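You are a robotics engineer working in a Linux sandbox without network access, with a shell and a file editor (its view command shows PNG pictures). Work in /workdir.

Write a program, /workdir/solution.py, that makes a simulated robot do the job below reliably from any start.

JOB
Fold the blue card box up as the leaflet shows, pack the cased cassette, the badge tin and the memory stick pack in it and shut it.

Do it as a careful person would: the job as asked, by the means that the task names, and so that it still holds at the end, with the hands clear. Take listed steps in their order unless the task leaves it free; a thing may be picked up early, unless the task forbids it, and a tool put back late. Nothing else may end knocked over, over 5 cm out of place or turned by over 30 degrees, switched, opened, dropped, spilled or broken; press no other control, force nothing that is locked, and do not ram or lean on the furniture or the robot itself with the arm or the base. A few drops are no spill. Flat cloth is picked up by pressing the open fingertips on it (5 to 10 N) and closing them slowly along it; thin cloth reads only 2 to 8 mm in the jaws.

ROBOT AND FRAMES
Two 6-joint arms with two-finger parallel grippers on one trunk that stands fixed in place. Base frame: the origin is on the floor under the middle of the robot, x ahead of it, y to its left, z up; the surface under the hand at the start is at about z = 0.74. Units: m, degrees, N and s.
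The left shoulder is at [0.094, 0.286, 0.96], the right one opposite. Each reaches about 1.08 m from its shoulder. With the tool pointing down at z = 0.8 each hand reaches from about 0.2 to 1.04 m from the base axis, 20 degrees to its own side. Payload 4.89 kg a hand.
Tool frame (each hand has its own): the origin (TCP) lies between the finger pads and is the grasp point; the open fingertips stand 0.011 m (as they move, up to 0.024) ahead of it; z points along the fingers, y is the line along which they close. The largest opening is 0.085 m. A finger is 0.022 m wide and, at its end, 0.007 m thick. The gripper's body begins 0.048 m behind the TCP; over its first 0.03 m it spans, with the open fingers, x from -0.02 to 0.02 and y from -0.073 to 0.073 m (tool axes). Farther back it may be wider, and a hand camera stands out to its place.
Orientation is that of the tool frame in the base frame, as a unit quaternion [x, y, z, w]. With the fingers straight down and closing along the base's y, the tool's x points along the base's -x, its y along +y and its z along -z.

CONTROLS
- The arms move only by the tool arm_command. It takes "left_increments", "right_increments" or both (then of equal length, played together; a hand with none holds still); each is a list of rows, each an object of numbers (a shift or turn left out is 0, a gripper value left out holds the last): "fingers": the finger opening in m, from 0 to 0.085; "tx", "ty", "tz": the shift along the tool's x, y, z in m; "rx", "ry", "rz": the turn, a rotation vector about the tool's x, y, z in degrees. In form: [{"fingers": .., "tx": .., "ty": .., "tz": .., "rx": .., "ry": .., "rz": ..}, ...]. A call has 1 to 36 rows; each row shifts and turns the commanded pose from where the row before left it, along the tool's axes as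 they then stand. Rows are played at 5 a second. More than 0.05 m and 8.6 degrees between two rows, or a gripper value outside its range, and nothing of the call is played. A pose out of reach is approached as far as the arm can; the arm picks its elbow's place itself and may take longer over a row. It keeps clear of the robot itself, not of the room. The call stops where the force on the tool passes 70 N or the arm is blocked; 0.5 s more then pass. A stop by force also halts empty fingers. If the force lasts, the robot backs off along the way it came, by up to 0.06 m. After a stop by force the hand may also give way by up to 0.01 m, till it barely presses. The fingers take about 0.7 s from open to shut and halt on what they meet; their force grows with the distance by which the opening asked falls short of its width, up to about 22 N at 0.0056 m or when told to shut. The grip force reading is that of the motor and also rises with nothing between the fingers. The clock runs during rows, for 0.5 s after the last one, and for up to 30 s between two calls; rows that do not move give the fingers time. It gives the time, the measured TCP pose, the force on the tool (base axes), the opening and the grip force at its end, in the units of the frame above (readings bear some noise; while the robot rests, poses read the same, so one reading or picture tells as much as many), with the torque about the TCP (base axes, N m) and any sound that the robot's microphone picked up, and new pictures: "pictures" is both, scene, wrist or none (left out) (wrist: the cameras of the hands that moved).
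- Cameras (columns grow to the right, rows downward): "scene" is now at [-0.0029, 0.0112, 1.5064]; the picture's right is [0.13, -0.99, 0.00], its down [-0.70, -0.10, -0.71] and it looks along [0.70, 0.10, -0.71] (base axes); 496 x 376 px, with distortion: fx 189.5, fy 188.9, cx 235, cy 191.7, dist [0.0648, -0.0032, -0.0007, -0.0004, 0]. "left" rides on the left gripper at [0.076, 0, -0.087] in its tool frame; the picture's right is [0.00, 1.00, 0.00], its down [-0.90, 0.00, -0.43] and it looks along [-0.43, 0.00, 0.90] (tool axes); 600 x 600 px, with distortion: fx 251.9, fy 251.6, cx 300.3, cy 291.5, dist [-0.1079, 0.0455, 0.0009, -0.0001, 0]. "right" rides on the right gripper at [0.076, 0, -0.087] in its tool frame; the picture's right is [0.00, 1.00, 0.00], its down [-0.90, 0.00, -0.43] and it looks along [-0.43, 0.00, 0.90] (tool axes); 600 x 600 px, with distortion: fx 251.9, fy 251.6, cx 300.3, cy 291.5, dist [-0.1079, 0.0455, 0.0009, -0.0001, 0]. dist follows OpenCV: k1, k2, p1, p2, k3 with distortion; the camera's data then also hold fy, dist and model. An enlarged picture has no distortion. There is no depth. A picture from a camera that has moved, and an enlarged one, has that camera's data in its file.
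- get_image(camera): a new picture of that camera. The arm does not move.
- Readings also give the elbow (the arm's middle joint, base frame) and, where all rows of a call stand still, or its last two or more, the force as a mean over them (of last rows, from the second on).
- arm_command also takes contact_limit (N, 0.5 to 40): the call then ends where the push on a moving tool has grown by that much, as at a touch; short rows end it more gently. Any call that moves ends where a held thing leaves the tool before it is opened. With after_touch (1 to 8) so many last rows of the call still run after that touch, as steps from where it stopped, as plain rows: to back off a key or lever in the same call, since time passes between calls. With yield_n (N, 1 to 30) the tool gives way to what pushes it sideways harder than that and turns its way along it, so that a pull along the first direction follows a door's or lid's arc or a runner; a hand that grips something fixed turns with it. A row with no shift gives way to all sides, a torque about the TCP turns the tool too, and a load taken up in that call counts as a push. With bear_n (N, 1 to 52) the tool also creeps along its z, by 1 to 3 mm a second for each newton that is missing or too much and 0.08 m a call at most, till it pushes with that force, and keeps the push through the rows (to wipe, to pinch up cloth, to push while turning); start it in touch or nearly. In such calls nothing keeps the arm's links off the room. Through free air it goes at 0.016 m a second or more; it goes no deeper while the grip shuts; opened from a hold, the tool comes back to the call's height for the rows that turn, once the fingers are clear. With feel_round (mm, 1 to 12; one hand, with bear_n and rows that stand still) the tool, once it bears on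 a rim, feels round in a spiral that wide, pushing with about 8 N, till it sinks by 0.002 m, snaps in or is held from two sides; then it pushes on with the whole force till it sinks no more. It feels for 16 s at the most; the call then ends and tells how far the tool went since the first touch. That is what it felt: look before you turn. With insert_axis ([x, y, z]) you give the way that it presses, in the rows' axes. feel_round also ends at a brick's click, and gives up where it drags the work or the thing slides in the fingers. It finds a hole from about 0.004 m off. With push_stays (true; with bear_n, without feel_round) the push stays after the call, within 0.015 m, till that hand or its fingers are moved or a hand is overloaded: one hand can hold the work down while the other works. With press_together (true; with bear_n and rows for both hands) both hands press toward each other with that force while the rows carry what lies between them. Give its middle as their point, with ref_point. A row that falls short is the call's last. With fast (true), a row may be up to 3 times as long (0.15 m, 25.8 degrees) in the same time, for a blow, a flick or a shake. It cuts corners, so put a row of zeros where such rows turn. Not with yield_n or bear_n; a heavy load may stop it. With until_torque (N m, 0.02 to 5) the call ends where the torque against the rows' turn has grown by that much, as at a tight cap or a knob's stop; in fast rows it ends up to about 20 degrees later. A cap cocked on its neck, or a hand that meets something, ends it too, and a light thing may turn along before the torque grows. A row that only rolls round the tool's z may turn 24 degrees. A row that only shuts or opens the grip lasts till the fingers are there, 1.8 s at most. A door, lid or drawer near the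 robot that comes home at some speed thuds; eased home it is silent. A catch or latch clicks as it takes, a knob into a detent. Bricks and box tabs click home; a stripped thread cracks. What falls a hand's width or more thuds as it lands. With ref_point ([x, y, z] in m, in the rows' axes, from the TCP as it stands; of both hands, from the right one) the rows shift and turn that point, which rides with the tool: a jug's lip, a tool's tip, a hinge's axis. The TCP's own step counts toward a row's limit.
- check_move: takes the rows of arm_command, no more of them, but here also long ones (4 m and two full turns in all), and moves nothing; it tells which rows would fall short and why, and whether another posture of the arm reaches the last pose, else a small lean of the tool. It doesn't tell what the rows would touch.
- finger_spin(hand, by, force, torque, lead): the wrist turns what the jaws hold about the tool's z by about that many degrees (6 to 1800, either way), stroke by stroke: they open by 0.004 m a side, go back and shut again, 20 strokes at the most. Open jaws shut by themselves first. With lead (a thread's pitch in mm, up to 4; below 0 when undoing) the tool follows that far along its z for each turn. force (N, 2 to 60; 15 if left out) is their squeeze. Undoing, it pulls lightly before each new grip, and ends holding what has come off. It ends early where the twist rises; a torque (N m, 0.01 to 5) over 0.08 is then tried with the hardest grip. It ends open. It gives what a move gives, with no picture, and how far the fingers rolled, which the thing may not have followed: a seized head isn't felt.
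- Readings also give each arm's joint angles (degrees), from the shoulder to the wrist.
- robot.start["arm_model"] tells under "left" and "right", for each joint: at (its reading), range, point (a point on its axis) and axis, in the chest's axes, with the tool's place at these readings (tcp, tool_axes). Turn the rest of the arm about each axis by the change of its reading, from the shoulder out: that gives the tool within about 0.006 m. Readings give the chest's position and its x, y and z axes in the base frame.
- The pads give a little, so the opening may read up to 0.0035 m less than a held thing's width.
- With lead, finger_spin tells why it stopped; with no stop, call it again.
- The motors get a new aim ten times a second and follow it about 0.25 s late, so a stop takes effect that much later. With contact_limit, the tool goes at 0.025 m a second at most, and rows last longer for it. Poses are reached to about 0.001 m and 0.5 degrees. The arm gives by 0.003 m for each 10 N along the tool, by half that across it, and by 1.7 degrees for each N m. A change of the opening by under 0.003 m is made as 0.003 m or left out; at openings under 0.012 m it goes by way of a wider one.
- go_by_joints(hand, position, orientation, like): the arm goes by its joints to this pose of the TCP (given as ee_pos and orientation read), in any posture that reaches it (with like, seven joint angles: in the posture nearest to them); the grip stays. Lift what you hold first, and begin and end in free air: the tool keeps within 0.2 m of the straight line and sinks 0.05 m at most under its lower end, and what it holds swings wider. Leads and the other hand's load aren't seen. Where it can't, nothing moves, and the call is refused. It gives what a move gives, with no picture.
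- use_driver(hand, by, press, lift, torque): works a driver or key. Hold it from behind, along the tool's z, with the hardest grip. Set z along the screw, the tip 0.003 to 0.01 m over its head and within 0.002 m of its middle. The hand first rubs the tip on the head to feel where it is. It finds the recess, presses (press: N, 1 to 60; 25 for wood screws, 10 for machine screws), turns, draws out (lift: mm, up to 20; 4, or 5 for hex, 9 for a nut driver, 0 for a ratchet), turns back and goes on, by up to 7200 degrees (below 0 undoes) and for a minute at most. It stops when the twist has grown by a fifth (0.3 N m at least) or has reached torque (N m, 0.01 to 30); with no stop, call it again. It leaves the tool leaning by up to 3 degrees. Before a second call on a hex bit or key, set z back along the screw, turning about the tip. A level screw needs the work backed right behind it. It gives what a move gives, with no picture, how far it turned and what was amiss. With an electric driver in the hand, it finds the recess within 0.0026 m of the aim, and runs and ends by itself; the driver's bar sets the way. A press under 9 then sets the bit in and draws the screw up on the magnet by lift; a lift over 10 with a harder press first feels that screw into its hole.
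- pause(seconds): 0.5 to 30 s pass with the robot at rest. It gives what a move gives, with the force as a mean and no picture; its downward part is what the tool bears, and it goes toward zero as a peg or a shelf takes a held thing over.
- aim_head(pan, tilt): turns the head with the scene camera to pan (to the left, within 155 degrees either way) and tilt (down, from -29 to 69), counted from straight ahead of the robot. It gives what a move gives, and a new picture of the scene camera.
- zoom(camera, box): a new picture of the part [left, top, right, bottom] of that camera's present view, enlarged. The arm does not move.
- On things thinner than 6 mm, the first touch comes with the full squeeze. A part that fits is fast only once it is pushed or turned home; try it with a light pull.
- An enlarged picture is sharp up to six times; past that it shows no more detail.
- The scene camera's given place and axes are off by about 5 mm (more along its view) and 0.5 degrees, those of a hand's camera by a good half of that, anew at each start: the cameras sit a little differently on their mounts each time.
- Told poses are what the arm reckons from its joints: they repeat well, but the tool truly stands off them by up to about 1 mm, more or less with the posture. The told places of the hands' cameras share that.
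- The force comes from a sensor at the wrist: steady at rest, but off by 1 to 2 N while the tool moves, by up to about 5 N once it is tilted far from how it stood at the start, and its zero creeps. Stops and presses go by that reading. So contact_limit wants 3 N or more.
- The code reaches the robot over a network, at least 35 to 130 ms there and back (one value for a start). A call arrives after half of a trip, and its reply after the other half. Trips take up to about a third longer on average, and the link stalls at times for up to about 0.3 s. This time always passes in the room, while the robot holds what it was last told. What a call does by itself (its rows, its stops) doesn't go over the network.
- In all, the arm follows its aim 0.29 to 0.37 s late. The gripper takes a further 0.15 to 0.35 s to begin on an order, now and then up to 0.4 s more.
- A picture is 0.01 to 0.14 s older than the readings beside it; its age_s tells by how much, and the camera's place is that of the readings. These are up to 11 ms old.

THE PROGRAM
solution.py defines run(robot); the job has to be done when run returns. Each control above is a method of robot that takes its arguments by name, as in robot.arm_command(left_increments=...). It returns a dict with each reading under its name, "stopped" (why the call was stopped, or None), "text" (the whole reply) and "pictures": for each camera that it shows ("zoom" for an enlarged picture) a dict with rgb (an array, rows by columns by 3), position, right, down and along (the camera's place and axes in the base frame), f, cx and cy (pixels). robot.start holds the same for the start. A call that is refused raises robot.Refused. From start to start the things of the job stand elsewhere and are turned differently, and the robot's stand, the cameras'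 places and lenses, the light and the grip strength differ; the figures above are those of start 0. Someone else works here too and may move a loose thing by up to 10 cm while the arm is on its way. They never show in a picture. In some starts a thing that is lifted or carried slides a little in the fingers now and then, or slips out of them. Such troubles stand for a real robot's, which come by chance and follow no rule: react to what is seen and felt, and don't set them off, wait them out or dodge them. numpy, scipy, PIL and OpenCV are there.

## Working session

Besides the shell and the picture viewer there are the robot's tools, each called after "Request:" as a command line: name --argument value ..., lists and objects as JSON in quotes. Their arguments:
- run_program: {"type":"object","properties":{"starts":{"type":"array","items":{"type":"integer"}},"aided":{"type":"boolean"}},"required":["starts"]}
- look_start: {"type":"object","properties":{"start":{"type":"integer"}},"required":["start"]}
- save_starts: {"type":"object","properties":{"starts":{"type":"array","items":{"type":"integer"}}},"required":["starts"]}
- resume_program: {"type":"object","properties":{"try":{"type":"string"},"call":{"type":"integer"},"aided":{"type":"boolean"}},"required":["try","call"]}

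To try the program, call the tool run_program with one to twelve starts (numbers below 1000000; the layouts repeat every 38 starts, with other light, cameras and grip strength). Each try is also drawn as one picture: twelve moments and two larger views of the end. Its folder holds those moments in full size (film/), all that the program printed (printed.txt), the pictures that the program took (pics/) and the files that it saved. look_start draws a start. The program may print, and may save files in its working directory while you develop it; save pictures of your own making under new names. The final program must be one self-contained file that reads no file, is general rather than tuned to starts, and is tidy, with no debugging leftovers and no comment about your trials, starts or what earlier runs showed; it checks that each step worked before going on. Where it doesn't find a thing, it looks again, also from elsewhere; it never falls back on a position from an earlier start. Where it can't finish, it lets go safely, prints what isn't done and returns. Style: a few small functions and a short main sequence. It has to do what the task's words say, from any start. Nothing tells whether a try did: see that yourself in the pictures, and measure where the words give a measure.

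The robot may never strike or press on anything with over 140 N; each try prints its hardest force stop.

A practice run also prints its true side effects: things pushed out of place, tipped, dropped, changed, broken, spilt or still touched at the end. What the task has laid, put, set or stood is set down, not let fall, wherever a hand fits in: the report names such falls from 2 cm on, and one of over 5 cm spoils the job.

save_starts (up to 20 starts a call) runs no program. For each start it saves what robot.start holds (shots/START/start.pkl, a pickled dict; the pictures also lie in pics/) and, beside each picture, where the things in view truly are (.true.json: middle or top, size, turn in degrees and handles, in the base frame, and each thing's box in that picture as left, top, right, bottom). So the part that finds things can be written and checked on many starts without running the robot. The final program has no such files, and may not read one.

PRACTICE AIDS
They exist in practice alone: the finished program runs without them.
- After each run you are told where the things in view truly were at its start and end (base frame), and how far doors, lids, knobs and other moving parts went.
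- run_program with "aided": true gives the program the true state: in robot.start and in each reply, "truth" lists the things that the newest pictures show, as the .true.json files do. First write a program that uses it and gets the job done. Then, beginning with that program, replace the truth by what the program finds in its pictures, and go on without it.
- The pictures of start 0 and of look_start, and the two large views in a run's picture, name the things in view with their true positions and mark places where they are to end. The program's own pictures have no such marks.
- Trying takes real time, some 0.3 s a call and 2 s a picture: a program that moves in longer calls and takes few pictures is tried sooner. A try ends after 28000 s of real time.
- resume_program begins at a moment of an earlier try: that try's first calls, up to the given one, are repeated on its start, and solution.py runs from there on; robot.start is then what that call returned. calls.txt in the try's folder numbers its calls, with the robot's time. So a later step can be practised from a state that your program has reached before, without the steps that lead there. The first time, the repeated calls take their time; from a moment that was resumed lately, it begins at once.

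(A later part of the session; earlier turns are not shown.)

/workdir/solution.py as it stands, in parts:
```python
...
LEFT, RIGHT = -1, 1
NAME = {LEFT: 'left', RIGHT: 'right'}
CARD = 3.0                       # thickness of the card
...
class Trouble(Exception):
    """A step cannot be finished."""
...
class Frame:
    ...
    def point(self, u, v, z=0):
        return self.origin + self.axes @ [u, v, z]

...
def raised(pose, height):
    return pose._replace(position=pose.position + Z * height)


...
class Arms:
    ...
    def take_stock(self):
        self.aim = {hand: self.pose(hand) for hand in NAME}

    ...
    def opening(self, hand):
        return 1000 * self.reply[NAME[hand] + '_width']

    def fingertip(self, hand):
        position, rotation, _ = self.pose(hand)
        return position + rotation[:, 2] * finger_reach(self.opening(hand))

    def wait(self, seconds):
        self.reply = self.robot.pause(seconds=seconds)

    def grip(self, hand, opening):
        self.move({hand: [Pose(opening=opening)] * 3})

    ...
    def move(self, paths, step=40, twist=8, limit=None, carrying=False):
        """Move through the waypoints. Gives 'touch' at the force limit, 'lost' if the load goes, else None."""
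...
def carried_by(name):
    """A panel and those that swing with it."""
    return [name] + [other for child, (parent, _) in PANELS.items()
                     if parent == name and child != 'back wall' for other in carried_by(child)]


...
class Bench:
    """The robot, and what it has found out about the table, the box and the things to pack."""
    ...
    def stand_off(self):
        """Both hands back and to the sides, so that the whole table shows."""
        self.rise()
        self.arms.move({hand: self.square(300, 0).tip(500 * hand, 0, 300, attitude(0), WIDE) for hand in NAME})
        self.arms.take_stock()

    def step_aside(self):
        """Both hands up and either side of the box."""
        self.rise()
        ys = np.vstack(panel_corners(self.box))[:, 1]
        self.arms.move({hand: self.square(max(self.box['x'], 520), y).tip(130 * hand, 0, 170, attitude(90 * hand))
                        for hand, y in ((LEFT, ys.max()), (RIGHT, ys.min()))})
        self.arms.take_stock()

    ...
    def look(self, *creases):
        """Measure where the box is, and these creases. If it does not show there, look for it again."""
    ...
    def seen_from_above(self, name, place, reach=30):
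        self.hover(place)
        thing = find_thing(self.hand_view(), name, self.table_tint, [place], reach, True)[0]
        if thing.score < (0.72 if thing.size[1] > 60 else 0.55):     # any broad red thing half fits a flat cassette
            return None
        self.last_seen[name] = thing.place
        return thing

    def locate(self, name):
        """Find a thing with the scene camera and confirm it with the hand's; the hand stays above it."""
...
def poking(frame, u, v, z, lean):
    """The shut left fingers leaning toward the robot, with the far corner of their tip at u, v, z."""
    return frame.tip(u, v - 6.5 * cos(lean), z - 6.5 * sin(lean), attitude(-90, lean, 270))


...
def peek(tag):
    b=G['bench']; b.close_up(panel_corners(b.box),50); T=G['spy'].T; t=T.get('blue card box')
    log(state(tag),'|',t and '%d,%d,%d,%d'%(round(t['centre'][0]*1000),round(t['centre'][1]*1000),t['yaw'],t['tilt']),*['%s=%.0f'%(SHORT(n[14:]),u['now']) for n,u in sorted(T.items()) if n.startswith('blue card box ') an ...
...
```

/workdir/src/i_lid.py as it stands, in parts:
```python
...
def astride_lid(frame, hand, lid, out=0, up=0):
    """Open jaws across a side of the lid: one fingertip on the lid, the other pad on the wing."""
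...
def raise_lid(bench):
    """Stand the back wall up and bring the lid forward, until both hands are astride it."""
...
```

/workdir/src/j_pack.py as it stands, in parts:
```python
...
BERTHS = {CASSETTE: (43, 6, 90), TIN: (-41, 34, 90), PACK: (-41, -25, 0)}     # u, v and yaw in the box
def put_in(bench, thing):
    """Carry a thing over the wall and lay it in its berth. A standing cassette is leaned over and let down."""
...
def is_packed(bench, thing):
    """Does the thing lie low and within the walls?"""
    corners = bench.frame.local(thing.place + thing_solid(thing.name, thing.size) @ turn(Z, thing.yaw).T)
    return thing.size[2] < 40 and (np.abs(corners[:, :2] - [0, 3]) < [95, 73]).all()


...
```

```bash
cd /workdir; cat src/i_lid.py src/j_pack.py; cat dev/mk.py dev/hooks.py dev/lg.sh
```

```text
# ------------------------------------------------------------------ the lid

LID_X = 509                      # where the base's middle is while the lid's flaps are folded: both arms reach them
LID = 143.2                      # the lid's length


def fold_back(bench):
    """crease the back wall by tipping the tray over it"""
    arms = bench.arms

    def stroke(over, wait):
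        if not pinch_side(bench, 20, 35):
            return
        frame, tilt, over = bench.square(LID_X, working_y(bench)), bench.box['base'], min(over, 94)
        hold = frame.tip(-10, 112, 8, attitude(-90, 30, 125))
        arms.move({RIGHT: wall_pose(frame, tilt, 20, 35)}, step=15)
        bench.box.update(x=LID_X, y=working_y(bench), yaw=-90.0)
        arms.move({LEFT: [frame.tip(-120, 110, 170, attitude(-90)), raised(hold, 80)]})
        arms.press(LEFT, hold, 22)
        arms.move({RIGHT: [wall_pose(frame, a, 20, 35) for a in np.linspace(tilt, over, 20)]})
        arms.wait(wait)
        arms.move({RIGHT: [wall_pose(frame, a, 20, 35) for a in np.linspace(over, 56, 7)]})
        arms.grip(RIGHT, 40)
        arms.move({RIGHT: wall_pose(frame, 56, 100, 35)})
        arms.move({LEFT: raised(hold, 6)}, step=5)
        arms.move({LEFT: frame.tip(-60, 160, 130, attitude(-90, 30, 125))})

    bend(bench, 'base', 36, 92, 10, stroke)


def fold_lid_flaps(bench):
    """fold the lid's wings and flap, and stand the tray on its floor again"""
    for hand in (RIGHT, LEFT):
        wing = NAME[hand] + ' wing'
        bend(bench, wing, 42, 95, 1, raise_panel(bench, wing, hand, 37, 28))
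    bend(bench, 'flap', 78, 142, 10, raise_panel(bench, 'flap', RIGHT, 37.8, 28, 10, 28))
    for _ in range(3):
        bench.look('base')
        if pinch_side(bench, 20, 20):
            tilt, x = bench.box['base'], max(574, bench.edge + 95)
            bench.arms.move({RIGHT: [wall_pose(bench.frame, a, 20, 20) for a in np.linspace(tilt, 0, 9)]})
            bench.arms.move({RIGHT: wall_pose(bench.square(x, working_y(bench)), 0, 20, 20)}, step=15)
            bench.arms.grip(RIGHT, 40)
            bench.box.update({'x': x, 'y': working_y(bench), 'yaw': -90.0, 'base': 0.0, 'back wall': tilt})
            return bench.look('back wall')
    raise Trouble('the tipped tray could not be taken hold of')


def lid_axes(back, lid):
    """The middle of the lid's crease, the way along the lid and its outer normal, in the box's frame."""
    return (np.array([0, 76.5 + 45.8 * cos(back), 1.5 + 45.8 * sin(back)]),
            np.array([0, cos(back + lid), sin(back + lid)]), np.array([0, sin(back + lid), -cos(back + lid)]))


def behind_lid(frame, back, lid, u=58, clear=0):
    """The shut right fingers hanging behind the lid's end."""
    crease, along, _ = lid_axes(back, lid)
    radius = LID - 23 / along[2]
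    return frame.tip(u, crease[1] + max(LID * along[1], radius * along[1]) + 11.5 + clear,
                     crease[2] + radius * along[2] - clear / 2, attitude(0, 5, 90))


def astride_lid(frame, hand, lid, out=0, up=0):
    """Open jaws across a side of the lid: one fingertip on the lid, the other pad on the wing."""
    crease, along, normal = lid_axes(90, lid)
    opening, outward_axis = 56, hand * X * sin(18) + normal * cos(18)
    z, x = -outward_axis * cos(30) - along * sin(30), along * cos(30) - outward_axis * sin(30)
    across, tips = normal * sin(18) - hand * X * cos(18), z * finger_reach(opening)
    place = np.linalg.solve([normal, across, along], [
        normal @ (crease - tips - across * opening / 2 - x * FINGER) + 1.5,
        across @ (crease + hand * X * 94.5 + normal * 0.5) + opening / 2, along @ (crease - tips) + 100])
    return Pose(frame.point(*place + hand * X * out + normal * up),
                frame.axes @ np.column_stack([x, np.cross(z, x), z]), opening)


def raise_lid(bench):
    """Stand the back wall up and bring the lid forward, until both hands are astride it."""
    arms, frame, back, lid = bench.arms, bench.frame, bench.box['back wall'], bench.box['lid']

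    def steadying(clear):
        return frame.tip(-20, -78 - clear * sin(35), 48 + clear * cos(35), attitude(0, 35, 270))

    arms.move({LEFT: steadying(60), RIGHT: frame.tip(180, 110, 190, attitude(0, 5, 90))})
    arms.move({LEFT: steadying(6), RIGHT: behind_lid(frame, back, lid, 180, 20)})
    arms.move({LEFT: steadying(-4)}, step=3)
    arms.move({RIGHT: behind_lid(frame, back, lid, 58, 20)}, step=20)
    arms.move({RIGHT: [behind_lid(frame, a, lid) for a in np.linspace(back - 5, 90, 12)]
               + [behind_lid(frame, 90, a) for a in np.linspace(lid, 40, 11)]}, step=8)
    arms.wait(3)
    arms.move({RIGHT: behind_lid(frame, 90, 30)}, step=6)
    arms.move({LEFT: steadying(40)}, step=10)
    arms.move({LEFT: [frame.tip(-170, -90, 130, attitude(0, 25, 180), 56), astride_lid(frame, LEFT, 30, 70, 30),
                      astride_lid(frame, LEFT, 30, 26, 15)]})
    arms.move({LEFT: astride_lid(frame, LEFT, 30, 26)}, step=4)
    arms.move({RIGHT: behind_lid(frame, 90, 15)}, step=10)
    arms.move({RIGHT: [astride_lid(frame, RIGHT, 30, 40, 30), astride_lid(frame, RIGHT, 30, 26, 15)]})
    arms.move({RIGHT: astride_lid(frame, RIGHT, 30, 26)}, step=4)


def lower_lid(bench):
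    """Press the wings in and lower them between the walls, then guide the flap in and press the lid home."""
    arms, frame = bench.arms, bench.frame

    def both(stages, **options):
        return arms.move({hand: [astride_lid(frame, hand, *stage) for stage in stages] for hand in NAME},
                         step=4, **options)

    both([(30, 0), (30, -5)])
    peek('wings')
    if both([(lid, -5) for lid in range(33, 55, 3)], limit=12):
        return both([(30, -5), (30, 26), (30, 40, 50)])
    peek('in')
    both([(56, 5), (60, 16), (68, 16)])
    peek('68')
    arms.move({LEFT: [astride_lid(frame, LEFT, 68, 20, 15), astride_lid(frame, LEFT, 68, 50, 60),
                      poking(frame, -30, -130, 110, 35), poking(frame, -30, -85, 72, 35)]}, step=20)
    arms.move({LEFT: poking(frame, -30, -64, 70, 35)}, step=3)
    peek('poked')
    jammed = arms.move({RIGHT: [astride_lid(frame, RIGHT, lid, 16) for lid in (71, 74, 77, 80)],
                        LEFT: [poking(frame, -30, -64, z, 35) for z in (66, 62, 61, 61)]}, step=4, limit=12)
    peek('80')
    arms.move({LEFT: poking(frame, -30, -110, 90, 35)}, step=10)
    if not jammed and not arms.move({RIGHT: [astride_lid(frame, RIGHT, lid, 16) for lid in (84, 88, 92.5)]},
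                                    step=4, limit=15):
        arms.wait(10)
    peek('down')
    arms.move({RIGHT: raised(arms.aim[RIGHT], 20)}, step=4)


def shut_lid(bench):
    """shut the lid with its wings and flap inside"""
    bench.look('back wall')
    raise_lid(bench)
    lower_lid(bench)
    bench.box.update(dict.fromkeys(carried_by('back wall'), 90.0))
    bench.look('lid')
    bench.arms.wait(30)
    peek('end')


# ------------------------------------------------------------------ packing

BERTHS = {CASSETTE: (43, 6, 90), TIN: (-41, 34, 90), PACK: (-41, -25, 0)}     # u, v and yaw in the box


def put_in(bench, thing):
    """Carry a thing over the wall and lay it in its berth. A standing cassette is leaned over and let down."""
    arms, frame, pose = bench.arms, bench.frame, holding(thing)
    u, v, yaw = BERTHS[thing.name]
    roll = 58 if thing.size[2] > RIM else 0
    berth, yaw = frame.point(80 if roll else u, v, CARD), frame.yaw + yaw
    if not pick_up(bench, thing):
        return
    near = berth + unit(thing.place - berth) * min(np.linalg.norm(thing.place - berth), 230)
    if carry(bench, thing.name, [pose(near, thing.yaw, LOW), pose(near, thing.yaw, RIM + 15),
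                                 pose(berth, yaw, RIM + 15, roll=roll)]):
        arms.move({LEFT: pose(berth, yaw, 14, roll=roll)}, step=5, limit=6)
        arms.move({LEFT: pose(berth, yaw, -3, roll=roll)}, step=1.5, limit=4)
        peek('down')
        down = arms.aim[LEFT]
        if roll:
            arms.move({LEFT: [raised(down, lift)._replace(opening=opening) for opening, lift in
                              ((30, 1), (45, 1), (60, 2), (72, 3), (WIDE, 5)) for _ in range(3)]})
            arms.move({LEFT: down._replace(position=down.position + 5 * Z - 7 * frame.axes[:, 0])}, step=3)
        else:
            arms.grip(LEFT, thing.size[1] + 9)
        bench.last_seen[thing.name] = frame.point(u, v)
    bench.rise()


def is_packed(bench, thing):
    """Does the thing lie low and within the walls?"""
    corners = bench.frame.local(thing.place + thing_solid(thing.name, thing.size) @ turn(Z, thing.yaw).T)
    return thing.size[2] < 40 and (np.abs(corners[:, :2] - [0, 3]) < [95, 73]).all()


def pack_things(bench):
    """pack the cassette, the tin and the memory stick pack"""
    for name, (u, v, _) in BERTHS.items():
        thing = bench.locate(name)
        for _ in range(5):
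            put_in(bench, thing)
            bench.look()
            thing = bench.seen_from_above(name, bench.frame.point(u, v, CARD)) or bench.locate(name)
            if is_packed(bench, thing):
                break
        else:
            raise Trouble('the %s could not be laid in the box' % name)
import sys,glob,pickle,base64
# mk.py step1,step2,... [runno]   (with runno: resume before step1)
ALL='survey make_room free_blank bring_blank fold_sides fold_ears crease_inner_wall fold_front fold_back fold_lid_flaps pack_things shut_lid'.split()
a=sys.argv[1]
if ':' in a:
    i,j=a.split(':'); todo=ALL[ALL.index(i) if i else 0:ALL.index(j)+1 if j else None]
    if j and j!=ALL[-1]: nxt=ALL[ALL.index(j)+1]; todo=todo+[nxt+'?']
else: todo=a.split(',')
src=''.join(open(f).read() for f in sorted(glob.glob('/workdir/src/[a-y]_*.py')))
n,st=0,''
if len(sys.argv)>2:
    r,_,s=sys.argv[2].partition('_'); d=glob.glob('/workdir/runs/%03d_start%s'%(int(r),s or '*'))[0]
    n,S=pickle.load(open(d+'/state_%s.pkl'%(sys.argv[3] if len(sys.argv)>3 else todo[0]),'rb')); st=base64.b64encode(pickle.dumps(S)).decode(); print('resume',d.split('/')[-1],'call',n)
extra=''
if todo[-1].endswith('?'):
    todo[-1]=todo[-1][:-1]; extra='\ndef %s(b): pass\n'%todo[-1]
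import os
ex=open('/workdir/dev/exp.py').read() if os.environ.get('EXP') else ''
open('/workdir/solution.py','w').write(src+'\nCALL0=%d\nSTATE=%r\nTODO=%r\n'%(n,st,todo)+open('/workdir/dev/hooks.py').read()+ex+extra)

# ---- dev only
import sys, pickle, base64, time, functools
np.set_printoptions(precision=1, suppress=True, linewidth=200)
SHORT=lambda n:''.join(w[0] for w in n.split()) if ' ' in n else n
class Spy:
    def __init__(s,robot): s.r=robot; s.start=robot.start; s.Refused=robot.Refused; s.n=CALL0; s.T={}; s.t=0
    def __getattr__(s,k):
        def call(**kw):
            r=getattr(s.r,k)(**kw); s.n+=1; s.t=r.get('time_s',s.t)
            if 'truth' in r and r.get('pictures'): s.T={t['name']:t for t in r['truth']}
            if r.get('stopped') and 'as much as was asked' not in r['stopped']: log('  STOP',r['stopped'][:90])
            for l in r['text'].split('\n'):
                if l.startswith('heard'): log('  ',l)
                elif k=='arm_command' and not r.get('stopped') and l.strip() and not l.startswith(('left_','right_','time_s','chest','head pan','stops so','left joints','right joints','stopped','truth')): log('  NOTE',l[:200])
            return r
        return call
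LOG=open('log.txt','w'); FULL=open('full.txt','w'); G={}
def log(*a):
    for f in (LOG,FULL): print(G['spy'].n if G else '',*a,file=f,flush=True)
def state(tag=''):
    b=G['bench']; f=lambda v:','.join('%.0f'%x for x in v); F=b.frame
    return tag+' '+' '.join('%s[%s]F[%s]w%.0f'%(NAME[h][0].upper(),f(F.local(b.arms.fingertip(h))),f(b.arms.force(h)@F.axes),b.arms.opening(h)) for h in NAME)
def truth_line(b):
    T=G['spy'].T; t=T.get('blue card box'); x=b.box
    s='%.1f,%.1f,%.1f'%(x['x'],x['y'],x['yaw'])
    if t: s+=' T(%d,%d,%d,%d)'%(round(t['centre'][0]*1000),round(t['centre'][1]*1000),t['yaw'],t['tilt'])
    for n in PANELS:
        u=T.get('blue card box '+n.replace('wing','lid wing').replace('flap','lid flap')); tv=u['now'] if u else None
        if n in G.get('cr',()) or (tv is not None and abs(tv-x[n])>4): s+=' %s=%.0f'%(SHORT(n),x[n])+('/%.0f'%tv if tv is not None else '')
    return s
def peek(tag):
    b=G['bench']; b.close_up(panel_corners(b.box),50); T=G['spy'].T; t=T.get('blue card box')
    log(state(tag),'|',t and '%d,%d,%d,%d'%(round(t['centre'][0]*1000),round(t['centre'][1]*1000),t['yaw'],t['tilt']),*['%s=%.0f'%(SHORT(n[14:]),u['now']) for n,u in sorted(T.items()) if n.startswith('blue card box ') and 'now' in u and (not G.get('show') or SHORT(n[14:]) in G['show'])])
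def wrap(owner,name,after):
    fn=owner[name] if isinstance(owner,dict) else getattr(owner,name)
    @functools.wraps(fn)
    def w(*a,**k):
        r=fn(*a,**k); after(r,*a,**k); return r
    owner.__setitem__(name,w) if isinstance(owner,dict) else setattr(owner,name,w)
def _ag(r,*a,**k): G['ag']=r
wrap(globals(),'agreement',_ag)
_meas=Bench.measure; _cu=Bench.close_up
def _cu2(b,*a): G['view']=_cu(b,*a); return G['view']
Bench.close_up=_cu2
def _meas2(b,cr,reaches):
    before=dict(b.box); r=_meas(b,cr,reaches)
    if cr or not r: pickle.dump((G['view'].picture,dict(b.mounts),before,cr,reaches,G['spy'].T),open('m%03d.pkl'%G['spy'].n,'wb'))
    return r
Bench.measure=_meas2
def _m(r,b,cr,*a): G['cr']=cr; log('look' if r else 'LOOK FAILED','%.2f'%(G['ag'][0]/max(G['ag'][1],1)),truth_line(b))
wrap(Bench,'measure',_m)
wrap(Bench,'calibrate',lambda r,b:log('calibrated',truth_line(b),b.mounts['scene'],b.mounts['left'],'z %.1f'%b.box['z']))
wrap(Bench,'find_edge',lambda r,b:log('edge',b.edge))
def _s(r,b,name,place,*a):
    t=G['spy'].T.get(name); log('above',name[:5],r and '%.2f %s %s %.0f'%(r.score,r.size,r.place[:2],r.yaw),'T',t and (np.array(t['centre'])*1000,t['yaw'],t['tilt']),'' if r else place)
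wrap(Bench,'seen_from_above',_s)
wrap(Arms,'move',lambda r,a,*x,**k:print(G['spy'].n,state(sys._getframe(2).f_code.co_name+':%d'%sys._getframe(2).f_lineno),r or '',file=FULL,flush=True))
wrap(globals(),'pick_up',lambda r,b,t,*a:log('pick',r,'w%.1f'%b.arms.opening(LEFT)))
def run(robot):
    import traceback
    G['spy']=spy=Spy(robot); G['bench']=b=Bench(spy)
    steps=[globals()[n] for n in TODO]
    if STATE:
        S=pickle.loads(base64.b64decode(STATE)); pic=S.pop('pic'); b.arms.aim=S.pop('aim'); b.arms.aim={h:Pose(*p) for h,p in b.arms.aim.items()}; b.__dict__.update(S); b.scene=View({**pic,'rgb':np.zeros((376,496,3),np.uint8)},'scene',b.mounts)
    for st in steps:
        log('==',st.__name__,'t=%.0f'%spy.t)
        if b.scene: pickle.dump((spy.n,{**{k:v for k,v in b.__dict__.items() if k not in('robot','arms','scene')},'pic':{k:v for k,v in b.scene.picture.items() if k!='rgb'},'aim':{h:tuple(p) for h,p in b.arms.aim.items()}}),open('state_%s.pkl'%st.__name__,'wb'))
        try: st(b)
        except Exception as e:
            log('FAILED',traceback.format_exc()[-700:]); print('FAILED in',st.__name__,repr(e)); return
    log('done t=%.0f'%spy.t)
def stop(b): pass
#!/bin/bash
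# lg.sh [run_start] [file]
if [ -z "$1" ] || [ "$1" = last ]; then n=$(ls /workdir/runs | tail -1 | cut -c1-3); ds=$(ls -d /workdir/runs/${n}_*); else ds=$(ls -d /workdir/runs/$(printf %03d ${1%%_*})_start$( [[ $1 == *_* ]] && echo ${1##*_} || echo '*')); fi
for d in $ds; do echo "### $(basename $d)"; cat $d/${2:-log}.txt; done
```

```bash
cd /workdir; ls runs | tail -12; ls runs/044_start1 runs/044_start1/film; dev/lg.sh 44 | grep -v "held thing left" | tail -40
```

```text
035_start17
036_start13
037_start13
038_start13
039_start13
040_start13
041_start13
042_start1
042_start10
042_start8
043_start1
044_start1
runs/044_start1:
calls.txt
film
film.png
full.txt
log.txt
m612.pkl
m648.pkl
pics
printed.txt
solution.py
state_pack_things.pkl
state_shut_lid.pkl

runs/044_start1/film:
00_731s.png
01_771s.png
02_813s.png
03_856s.png
04_904s.png
05_951s.png
06_1057s.png
07_1114s.png
08_1176s.png
09_1239s.png
10_1310s.png
11_1349s.png
### 044_start1
542 == pack_things t=0
546 above cased 0.72 (109, 17, 70) [490.5 390.8] 1 T (array([489., 391., 775.]), 0.0, 90) 
550 pick True w17.3
554 down L[35,6,40]F[1,1,3]w17 R[385,-273,299]F[-0,1,1]w85 | 574,-116,-90,0 bw=39 fw=89 iw=90 lbe=91 lfe=90 ls=90 lid=-0 rbe=89 rfe=90 rs=90 wt=89
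559 look 0.73 574.2,-106.3,-90.9 T(574,-106,-91,0)
561 above cased 0.80 (109, 70, 17) [ 578.8 -150.9] 0 T (array([ 577., -150.,  751.]), -1.0, 0) 
565 above badge 0.94 (51, 51, 18) [489.  301.5] 0 T (array([489., 302., 749.]), 70.0, 0) 
569 pick False w73.1
572 look 0.73 574.3,-106.4,-90.9 T(574,-106,-91,0)
574 above badge None T (array([462., 376., 749.]), 69.0, 0) [608.9 -66.  742.7]
578 above badge 0.93 (51, 51, 18) [462.8 375. ] 0 T (array([462., 376., 749.]), 69.0, 0) 
582 pick True w50.7
586 down L[-42,33,6]F[-0,1,1]w51 R[398,-268,301]F[0,1,1]w85 | 574,-106,-91,0 bw=39 fw=89 iw=90 lbe=91 lfe=90 ls=90 lid=-0 rbe=89 rfe=90 rs=90 wt=89
590 look 0.73 574.2,-106.4,-90.9 T(574,-106,-91,0)
592 above badge 0.66 (51, 51, 18) [608.1 -64.4] 0 T (array([609., -65., 752.]), 69.0, 0) 
596 above memor 0.88 (78, 34, 17) [489.8 210.8] 0 T (array([489., 210., 748.]), 0.0, 0) 
600 pick True w33.7
604 down L[-42,-26,7]F[-1,-0,1]w34 R[397,-270,299]F[0,1,1]w85 | 574,-106,-91,0 bw=39 fw=89 iw=90 lbe=91 lfe=90 ls=90 lid=-0 rbe=89 rfe=90 rs=90 wt=89
608 look 0.73 574.3,-106.3,-90.9 T(574,-106,-91,0)
610 above memor 0.83 (78, 34, 17) [549.9 -63.5] -91 T (array([549., -64., 751.]), -91.0, 0) 
610 == shut_lid t=1229
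612 look 0.73 574.3,-106.3,-90.9 T(574,-106,-91,0) bw=38
628 wings L[-63,25,134]F[-10,2,1]w58 R[63,25,133]F[11,0,1]w58 | 570,-106,-91,0 bw=87 lbe=91 llw=107 ls=90 lid=31 lf=81 rbe=90 rfe=90 rlw=105 rs=90 wt=88
631 in L[-62,-5,105]F[-11,1,1]w58 R[62,-6,104]F[12,1,1]w58 | 573,-106,-91,0 lbe=91 lfe=90 llw=108 ls=90 lid=52 lf=81 rbe=90 rfe=90 rlw=107 rs=90 wt=88
634 68 L[-81,-17,83]F[-0,-0,2]w55 R[80,-17,83]F[0,1,1]w56 | 571,-102,-91,0 lbe=91 lfe=90 llw=87 ls=90 lid=66 lf=81 rbe=90 rfe=90 rlw=88 rs=90 wt=88
637 poked L[-30,-70,66]F[0,-2,-1]w0 R[80,-17,83]F[1,2,3]w56 | 572,-102,-92,0 fw=89 iw=91 lfe=90 llw=87 lid=66 lf=101 rbe=90 rfe=90 rlw=88 rs=90 wt=88
639 80 L[-30,-70,57]F[-1,-2,-0]w0 R[81,-22,64]F[-0,3,4]w57 | 574,-104,-94,0 fw=89 iw=91 lfe=90 llw=87 lid=77 lf=97 rbe=90 rfe=90 rlw=88 rs=90 wt=88
643 down L[-30,-116,86]F[0,-0,-1]w0 R[81,-23,41]F[0,1,3]w56 | 574,-104,-94,0 bw=90 fw=89 iw=91 lfe=90 lid=91 lf=89 rbe=90 rfe=90 rlw=88 rs=90 wt=88
648 look 0.67 574.4,-104.4,-93.9 T(574,-104,-94,0) lid=89/91
650 end L[-228,-17,170]F[0,0,1]w0 R[230,16,170]F[-1,1,1]w0 | 574,-104,-94,0 lbe=91 lfe=90 llw=88 ls=90 lid=91 rbe=90 rfe=90 rlw=88 rs=90
650 done t=1349
```

View /workdir/runs/044_start1/film.png

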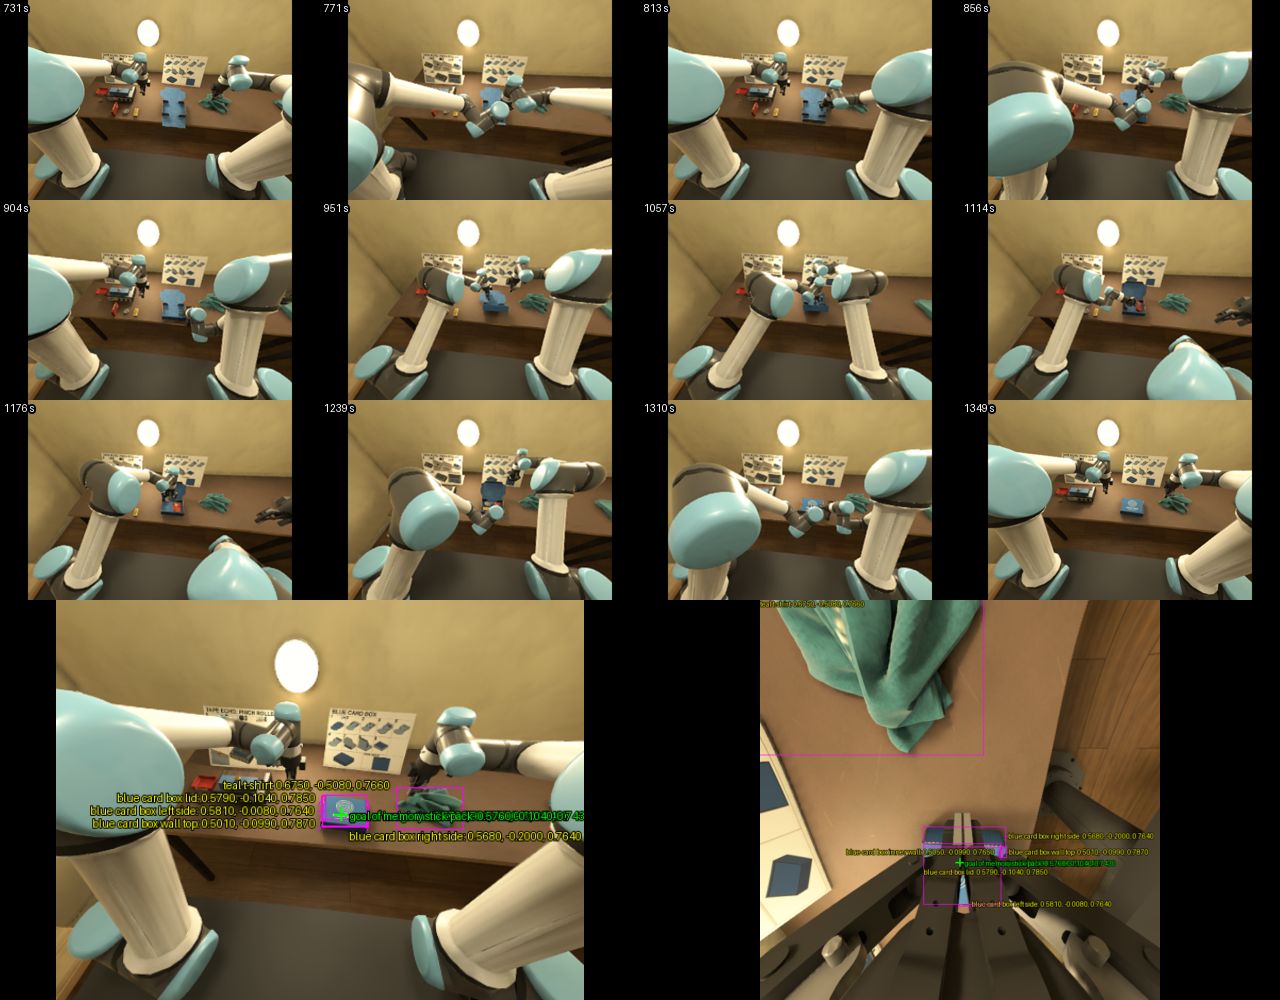

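```bash
cd /workdir; ls runs/044_start1/pics; cat dev/mont.py; cat dev/off.py
```

```text
601_zoom.json
601_zoom.png
603_zoom.json
603_zoom.png
605_left.json
605_left.png
614_zoom.json
614_zoom.png
619_zoom.json
619_zoom.png
621_left.json
621_left.png
623_zoom.json
623_zoom.png
625_left.json
625_left.png
632_zoom.json
632_zoom.png
634_left.json
634_left.png
636_zoom.json
636_zoom.png
638_left.json
638_left.png
647_zoom.json
647_zoom.png
651_zoom.json
651_zoom.png
653_left.json
653_left.png
655_zoom.json
655_zoom.png
657_left.json
657_left.png
665_zoom.json
665_zoom.png
669_zoom.json
669_zoom.png
671_left.json
671_left.png
673_zoom.json
673_zoom.png
690_zoom.json
690_zoom.png
693_zoom.json
693_zoom.png
696_zoom.json
696_zoom.png
699_zoom.json
699_zoom.png
701_zoom.json
701_zoom.png
706_zoom.json
706_zoom.png
711_zoom.json
711_zoom.png
713_zoom.json
713_zoom.png
import sys,glob
from PIL import Image, ImageDraw
# mont.py run kind cols width [indices]
run=sorted(glob.glob('/workdir/runs/*'))[-1] if sys.argv[1]=='last' else glob.glob('/workdir/runs/%03d_*'%int(sys.argv[1]))[0]
fs=sorted(f for k in sys.argv[2].split(',') for f in glob.glob(run+'/pics/*_%s.png'%k))
cols=int(sys.argv[3]); w=int(sys.argv[4])
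if len(sys.argv)>5:
    sel=sys.argv[5]
    fs=eval('fs[%s]'%sel) if ':' in sel else [fs[int(i)] for i in sel.split(',')]
ims=[Image.open(f).convert('RGB') for f in fs]
ims=[i.resize((w,int(i.height*w/i.width)),Image.LANCZOS) for i in ims]
h=max(i.height for i in ims)
W=Image.new('RGB',(w*cols,h*((len(ims)+cols-1)//cols)))
for k,(i,f) in enumerate(zip(ims,fs)):
    ImageDraw.Draw(i).text((3,3),f.split('/')[-1][:-4],fill=(255,255,0))
    W.paste(i,((k%cols)*w,(k//cols)*h))
W.save('/workdir/pics/m.png'); print(run,len(fs),W.size)
import pickle,json,glob,sys
from PIL import Image
for f in sorted(glob.glob('/workdir/src/[a-d]_*.py')): exec(open(f).read())
np.set_printoptions(precision=1,suppress=True,linewidth=200)
def pic(path):
    j=json.load(open(path+'.json')); j['rgb']=np.array(Image.open(path+'.png').convert('RGB')); return j
def state(run,step): return pickle.load(open(glob.glob('/workdir/runs/%s/state_%s.pkl'%(run,step))[0],'rb'))[1]
def draw(view,box,k=1.0):
    im=cv2.resize(view.picture['rgb'],None,fx=k,fy=k,interpolation=cv2.INTER_CUBIC)
    ch,fa,no,px,off=find_edges(view,box,3); P=view.project(border_points(placements(box),ch,fa))
    for p,o in zip(P,off): cv2.circle(im,tuple(np.int32(((p+.5)*k-.5)*16)),16,(0,255,0) if abs(o)<1 else (255,255,0) if np.isfinite(o) else (255,0,0),-1,cv2.LINE_AA,4)
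    return im
```

```bash
cd /workdir; python3 dev/mont.py last zoom 3 460 -9:
```

```text
/workdir/runs/044_start1 9 (1380, 1041)
```

View /workdir/pics/m.png

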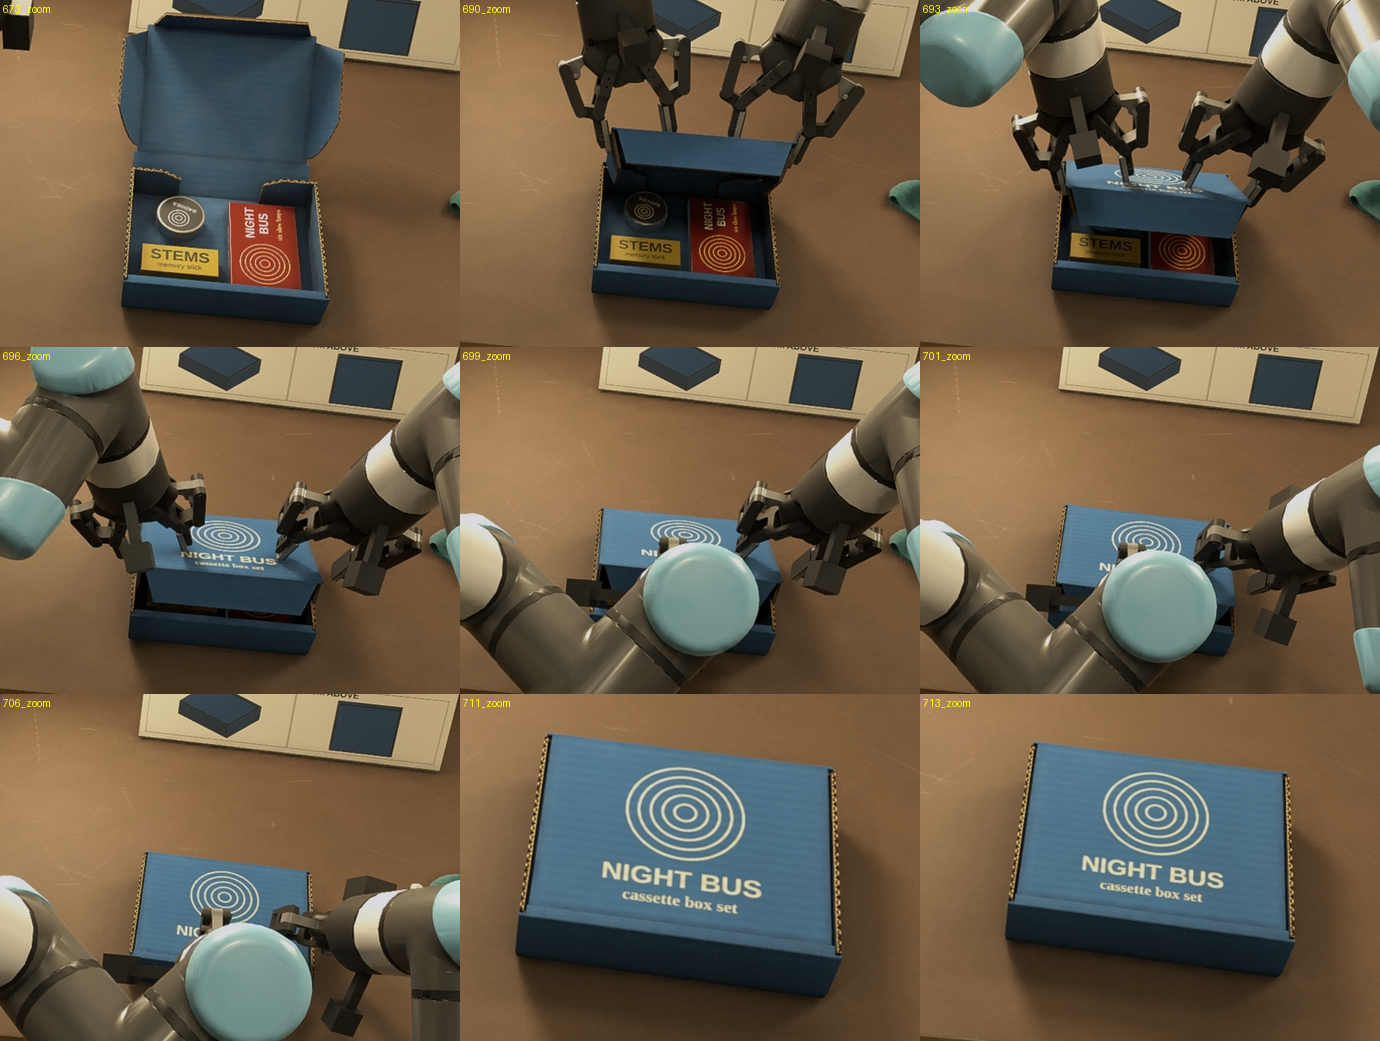

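```bash
cd /workdir; python3 - <<'E'
import re
p='src/i_lid.py'; s=open(p).read()
i=s.index('def lower_lid')
s=s[:i]+'''def tuck_wings(bench):
    """Press the wings in and lower them between the walls; False if they catch. The right hand stays on the lid."""
    arms, frame = bench.arms, bench.frame

    def both(stages, **options):
        return arms.move({hand: [astride_lid(frame, hand, *stage) for stage in stages] for hand in NAME},
                         step=4, **options)

    both([(30, 0), (30, -5)])
    if both([(lid, -5) for lid in range(33, 55, 3)], limit=12):
        both([(30, -5), (30, 26), (30, 40, 50)])
        return False
    both([(56, 5), (60, 16), (68, 16)])
    arms.move({LEFT: [astride_lid(frame, LEFT, 68, 20, 15), astride_lid(frame, LEFT, 68, 50, 60)]}, step=20)
    return True


def tuck_flap(bench):
    """The left fingers guide the flap behind the front wall while the right hand presses the lid home."""
    arms, frame = bench.arms, bench.frame
    arms.move({LEFT: [poking(frame, -30, -130, 110, 35), poking(frame, -30, -85, 72, 35)]}, step=20)
    arms.move({LEFT: poking(frame, -30, -64, 70, 35)}, step=3)
    jammed = arms.move({RIGHT: [astride_lid(frame, RIGHT, lid, 16) for lid in (71, 74, 77, 80)],
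                        LEFT: [poking(frame, -30, -64, z, 35) for z in (66, 62, 61, 61)]}, step=4, limit=12)
    arms.move({LEFT: poking(frame, -30, -110, 90, 35)}, step=10)
    if not jammed and not arms.move({RIGHT: [astride_lid(frame, RIGHT, lid, 16) for lid in (84, 88, 92.5)]},
                                    step=4, limit=15):
        arms.wait(10)
    arms.move({RIGHT: raised(arms.aim[RIGHT], 20)}, step=4)


def shut_lid(bench):
    """shut the lid with its wings and flap inside"""
    bench.look('back wall')
    for _ in range(4):
        raise_lid(bench)
        if tuck_wings(bench):
            tuck_flap(bench)
            bench.box.update(dict.fromkeys(carried_by('back wall'), 90.0))
        bench.step_aside()
        bench.arms.wait(10)
        bench.look('back wall', 'lid')
        if min(bench.box['back wall'], bench.box['lid']) > 85:
            return
    raise Trouble('the lid does not stay shut')
'''
open(p,'w').write(s)
p='src/j_pack.py'; s=open(p).read()
s=s.replace("        peek('down')\n","")
i=s.index('def pack_things')
s=s[:i]+'''def pack(bench, name):
    for _ in range(7):
        thing = bench.seen_from_above(name, bench.last_seen[name]) or bench.locate(name)
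        if is_packed(bench, thing):
            return
        put_in(bench, thing)
        bench.look()
    raise Trouble('the %s could not be laid in the box' % name)


def pack_things(bench):
    """pack the cassette, the tin and the memory stick pack"""
    for name in 2 * list(BERTHS):                # the second round finds them all still in
        pack(bench, name)
'''
s=s.replace("bench.last_seen[thing.name] = frame.point(u, v)","bench.last_seen[thing.name] = frame.point(u, v, CARD)")
open(p,'w').write(s)
open('src/z_main.py','w').write('''

# ------------------------------------------------------------------ the job

STEPS = (survey, make_room, bring_blank, fold_sides, fold_ears, crease_inner_wall, fold_front,
         fold_back, fold_lid_flaps, pack_things, shut_lid)


def let_go(bench):
    """Set down what the left hand may hold, loosen both grips and take the hands away."""
    arms = bench.arms
    arms.take_stock()
    if arms.opening(LEFT) > 10 and arms.reply['left_gripper_force'] > 10:
        arms.move({LEFT: raised(arms.aim[LEFT], bench.box['z'] - arms.fingertip(LEFT)[2])}, step=2, limit=4)
    for hand in NAME:
        arms.grip(hand, arms.opening(hand) + 12)
    bench.stand_off()


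def run(robot):
    bench, to_do = Bench(robot), list(STEPS)
    try:
        while to_do:
            to_do[0](bench)
            print('Done: ' + to_do.pop(0).__doc__)
    except (Trouble, robot.Refused) as trouble:
        print('Stopped, because %s. Not done: %s.' % (trouble, '; '.join(step.__doc__ for step in to_do)))
    try:
        let_go(bench)
    except (Trouble, robot.Refused) as trouble:
        print('The hands are not clear, because %s.' % trouble)
''')
E
cat > dev/final.sh <<'E'
#!/bin/bash
cd /workdir; cat src/[a-z]_*.py > solution.py; python3 -m py_compile solution.py && wc -l solution.py; python3 -m pyflakes solution.py 2>/dev/null
E
chmod +x dev/final.sh
python3 dev/mk.py survey,make_room,bring_blank,fold_sides,fold_ears,crease_inner_wall,fold_front,fold_back,fold_lid_flaps,pack_things,shut_lid; cat dev/lay.py
```

```text
import sys; sys.path.insert(0,'dev')
from vis0 import *
half=[(91.5,-172.5),(94.5,-128.3),(98.7,-122),(98.7,-76.5),(100.5,-76),(100.5,-132.5),(130.5,-132.5),(140.7,-112),(142,-73.5),(142,73.5),(140.7,105),(130.5,125.5),(93,128),(100,130),(108,135),(117,144),(125,158),(130.3,169),(130.3,245),(93,259),(87.7,265.5),(77,303.3)]
out=np.array(half+[(-u,v) for u,v in half[::-1]])/1000
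ims=[]
for s in range(20):
    c=load('shots/%d/pics/000_scene'%s); T=json.load(open('shots/%d/pics/000_scene.true.json'%s))
    T=T if isinstance(T,list) else T.get('things',T); T={t['name']:t for t in T}
    im=rect(c,(0,0),-90,0.74,(-0.55,0.65),(0.3,1.15),0.003)
    px=lambda p:np.c_[(-p[:,1]+0.55)/0.003,(1.15-p[:,0])/0.003].astype(np.int32)
    b=T['blue card box']; a=np.radians(b['yaw']); R=np.array([[np.cos(a),-np.sin(a)],[np.sin(a),np.cos(a)]])
    cv2.polylines(im,[px(out@R.T+b['centre'][:2])],True,(255,255,0),1)
    cv2.putText(im,'%d yaw %d'%(s,b['yaw']),(5,275),0,0.6,(255,255,255),2)
    ims.append(im[:283,:400])
Image.fromarray(np.vstack([np.hstack(ims[i:i+4]) for i in range(0,20,4)])).save('pics/m.png')
```

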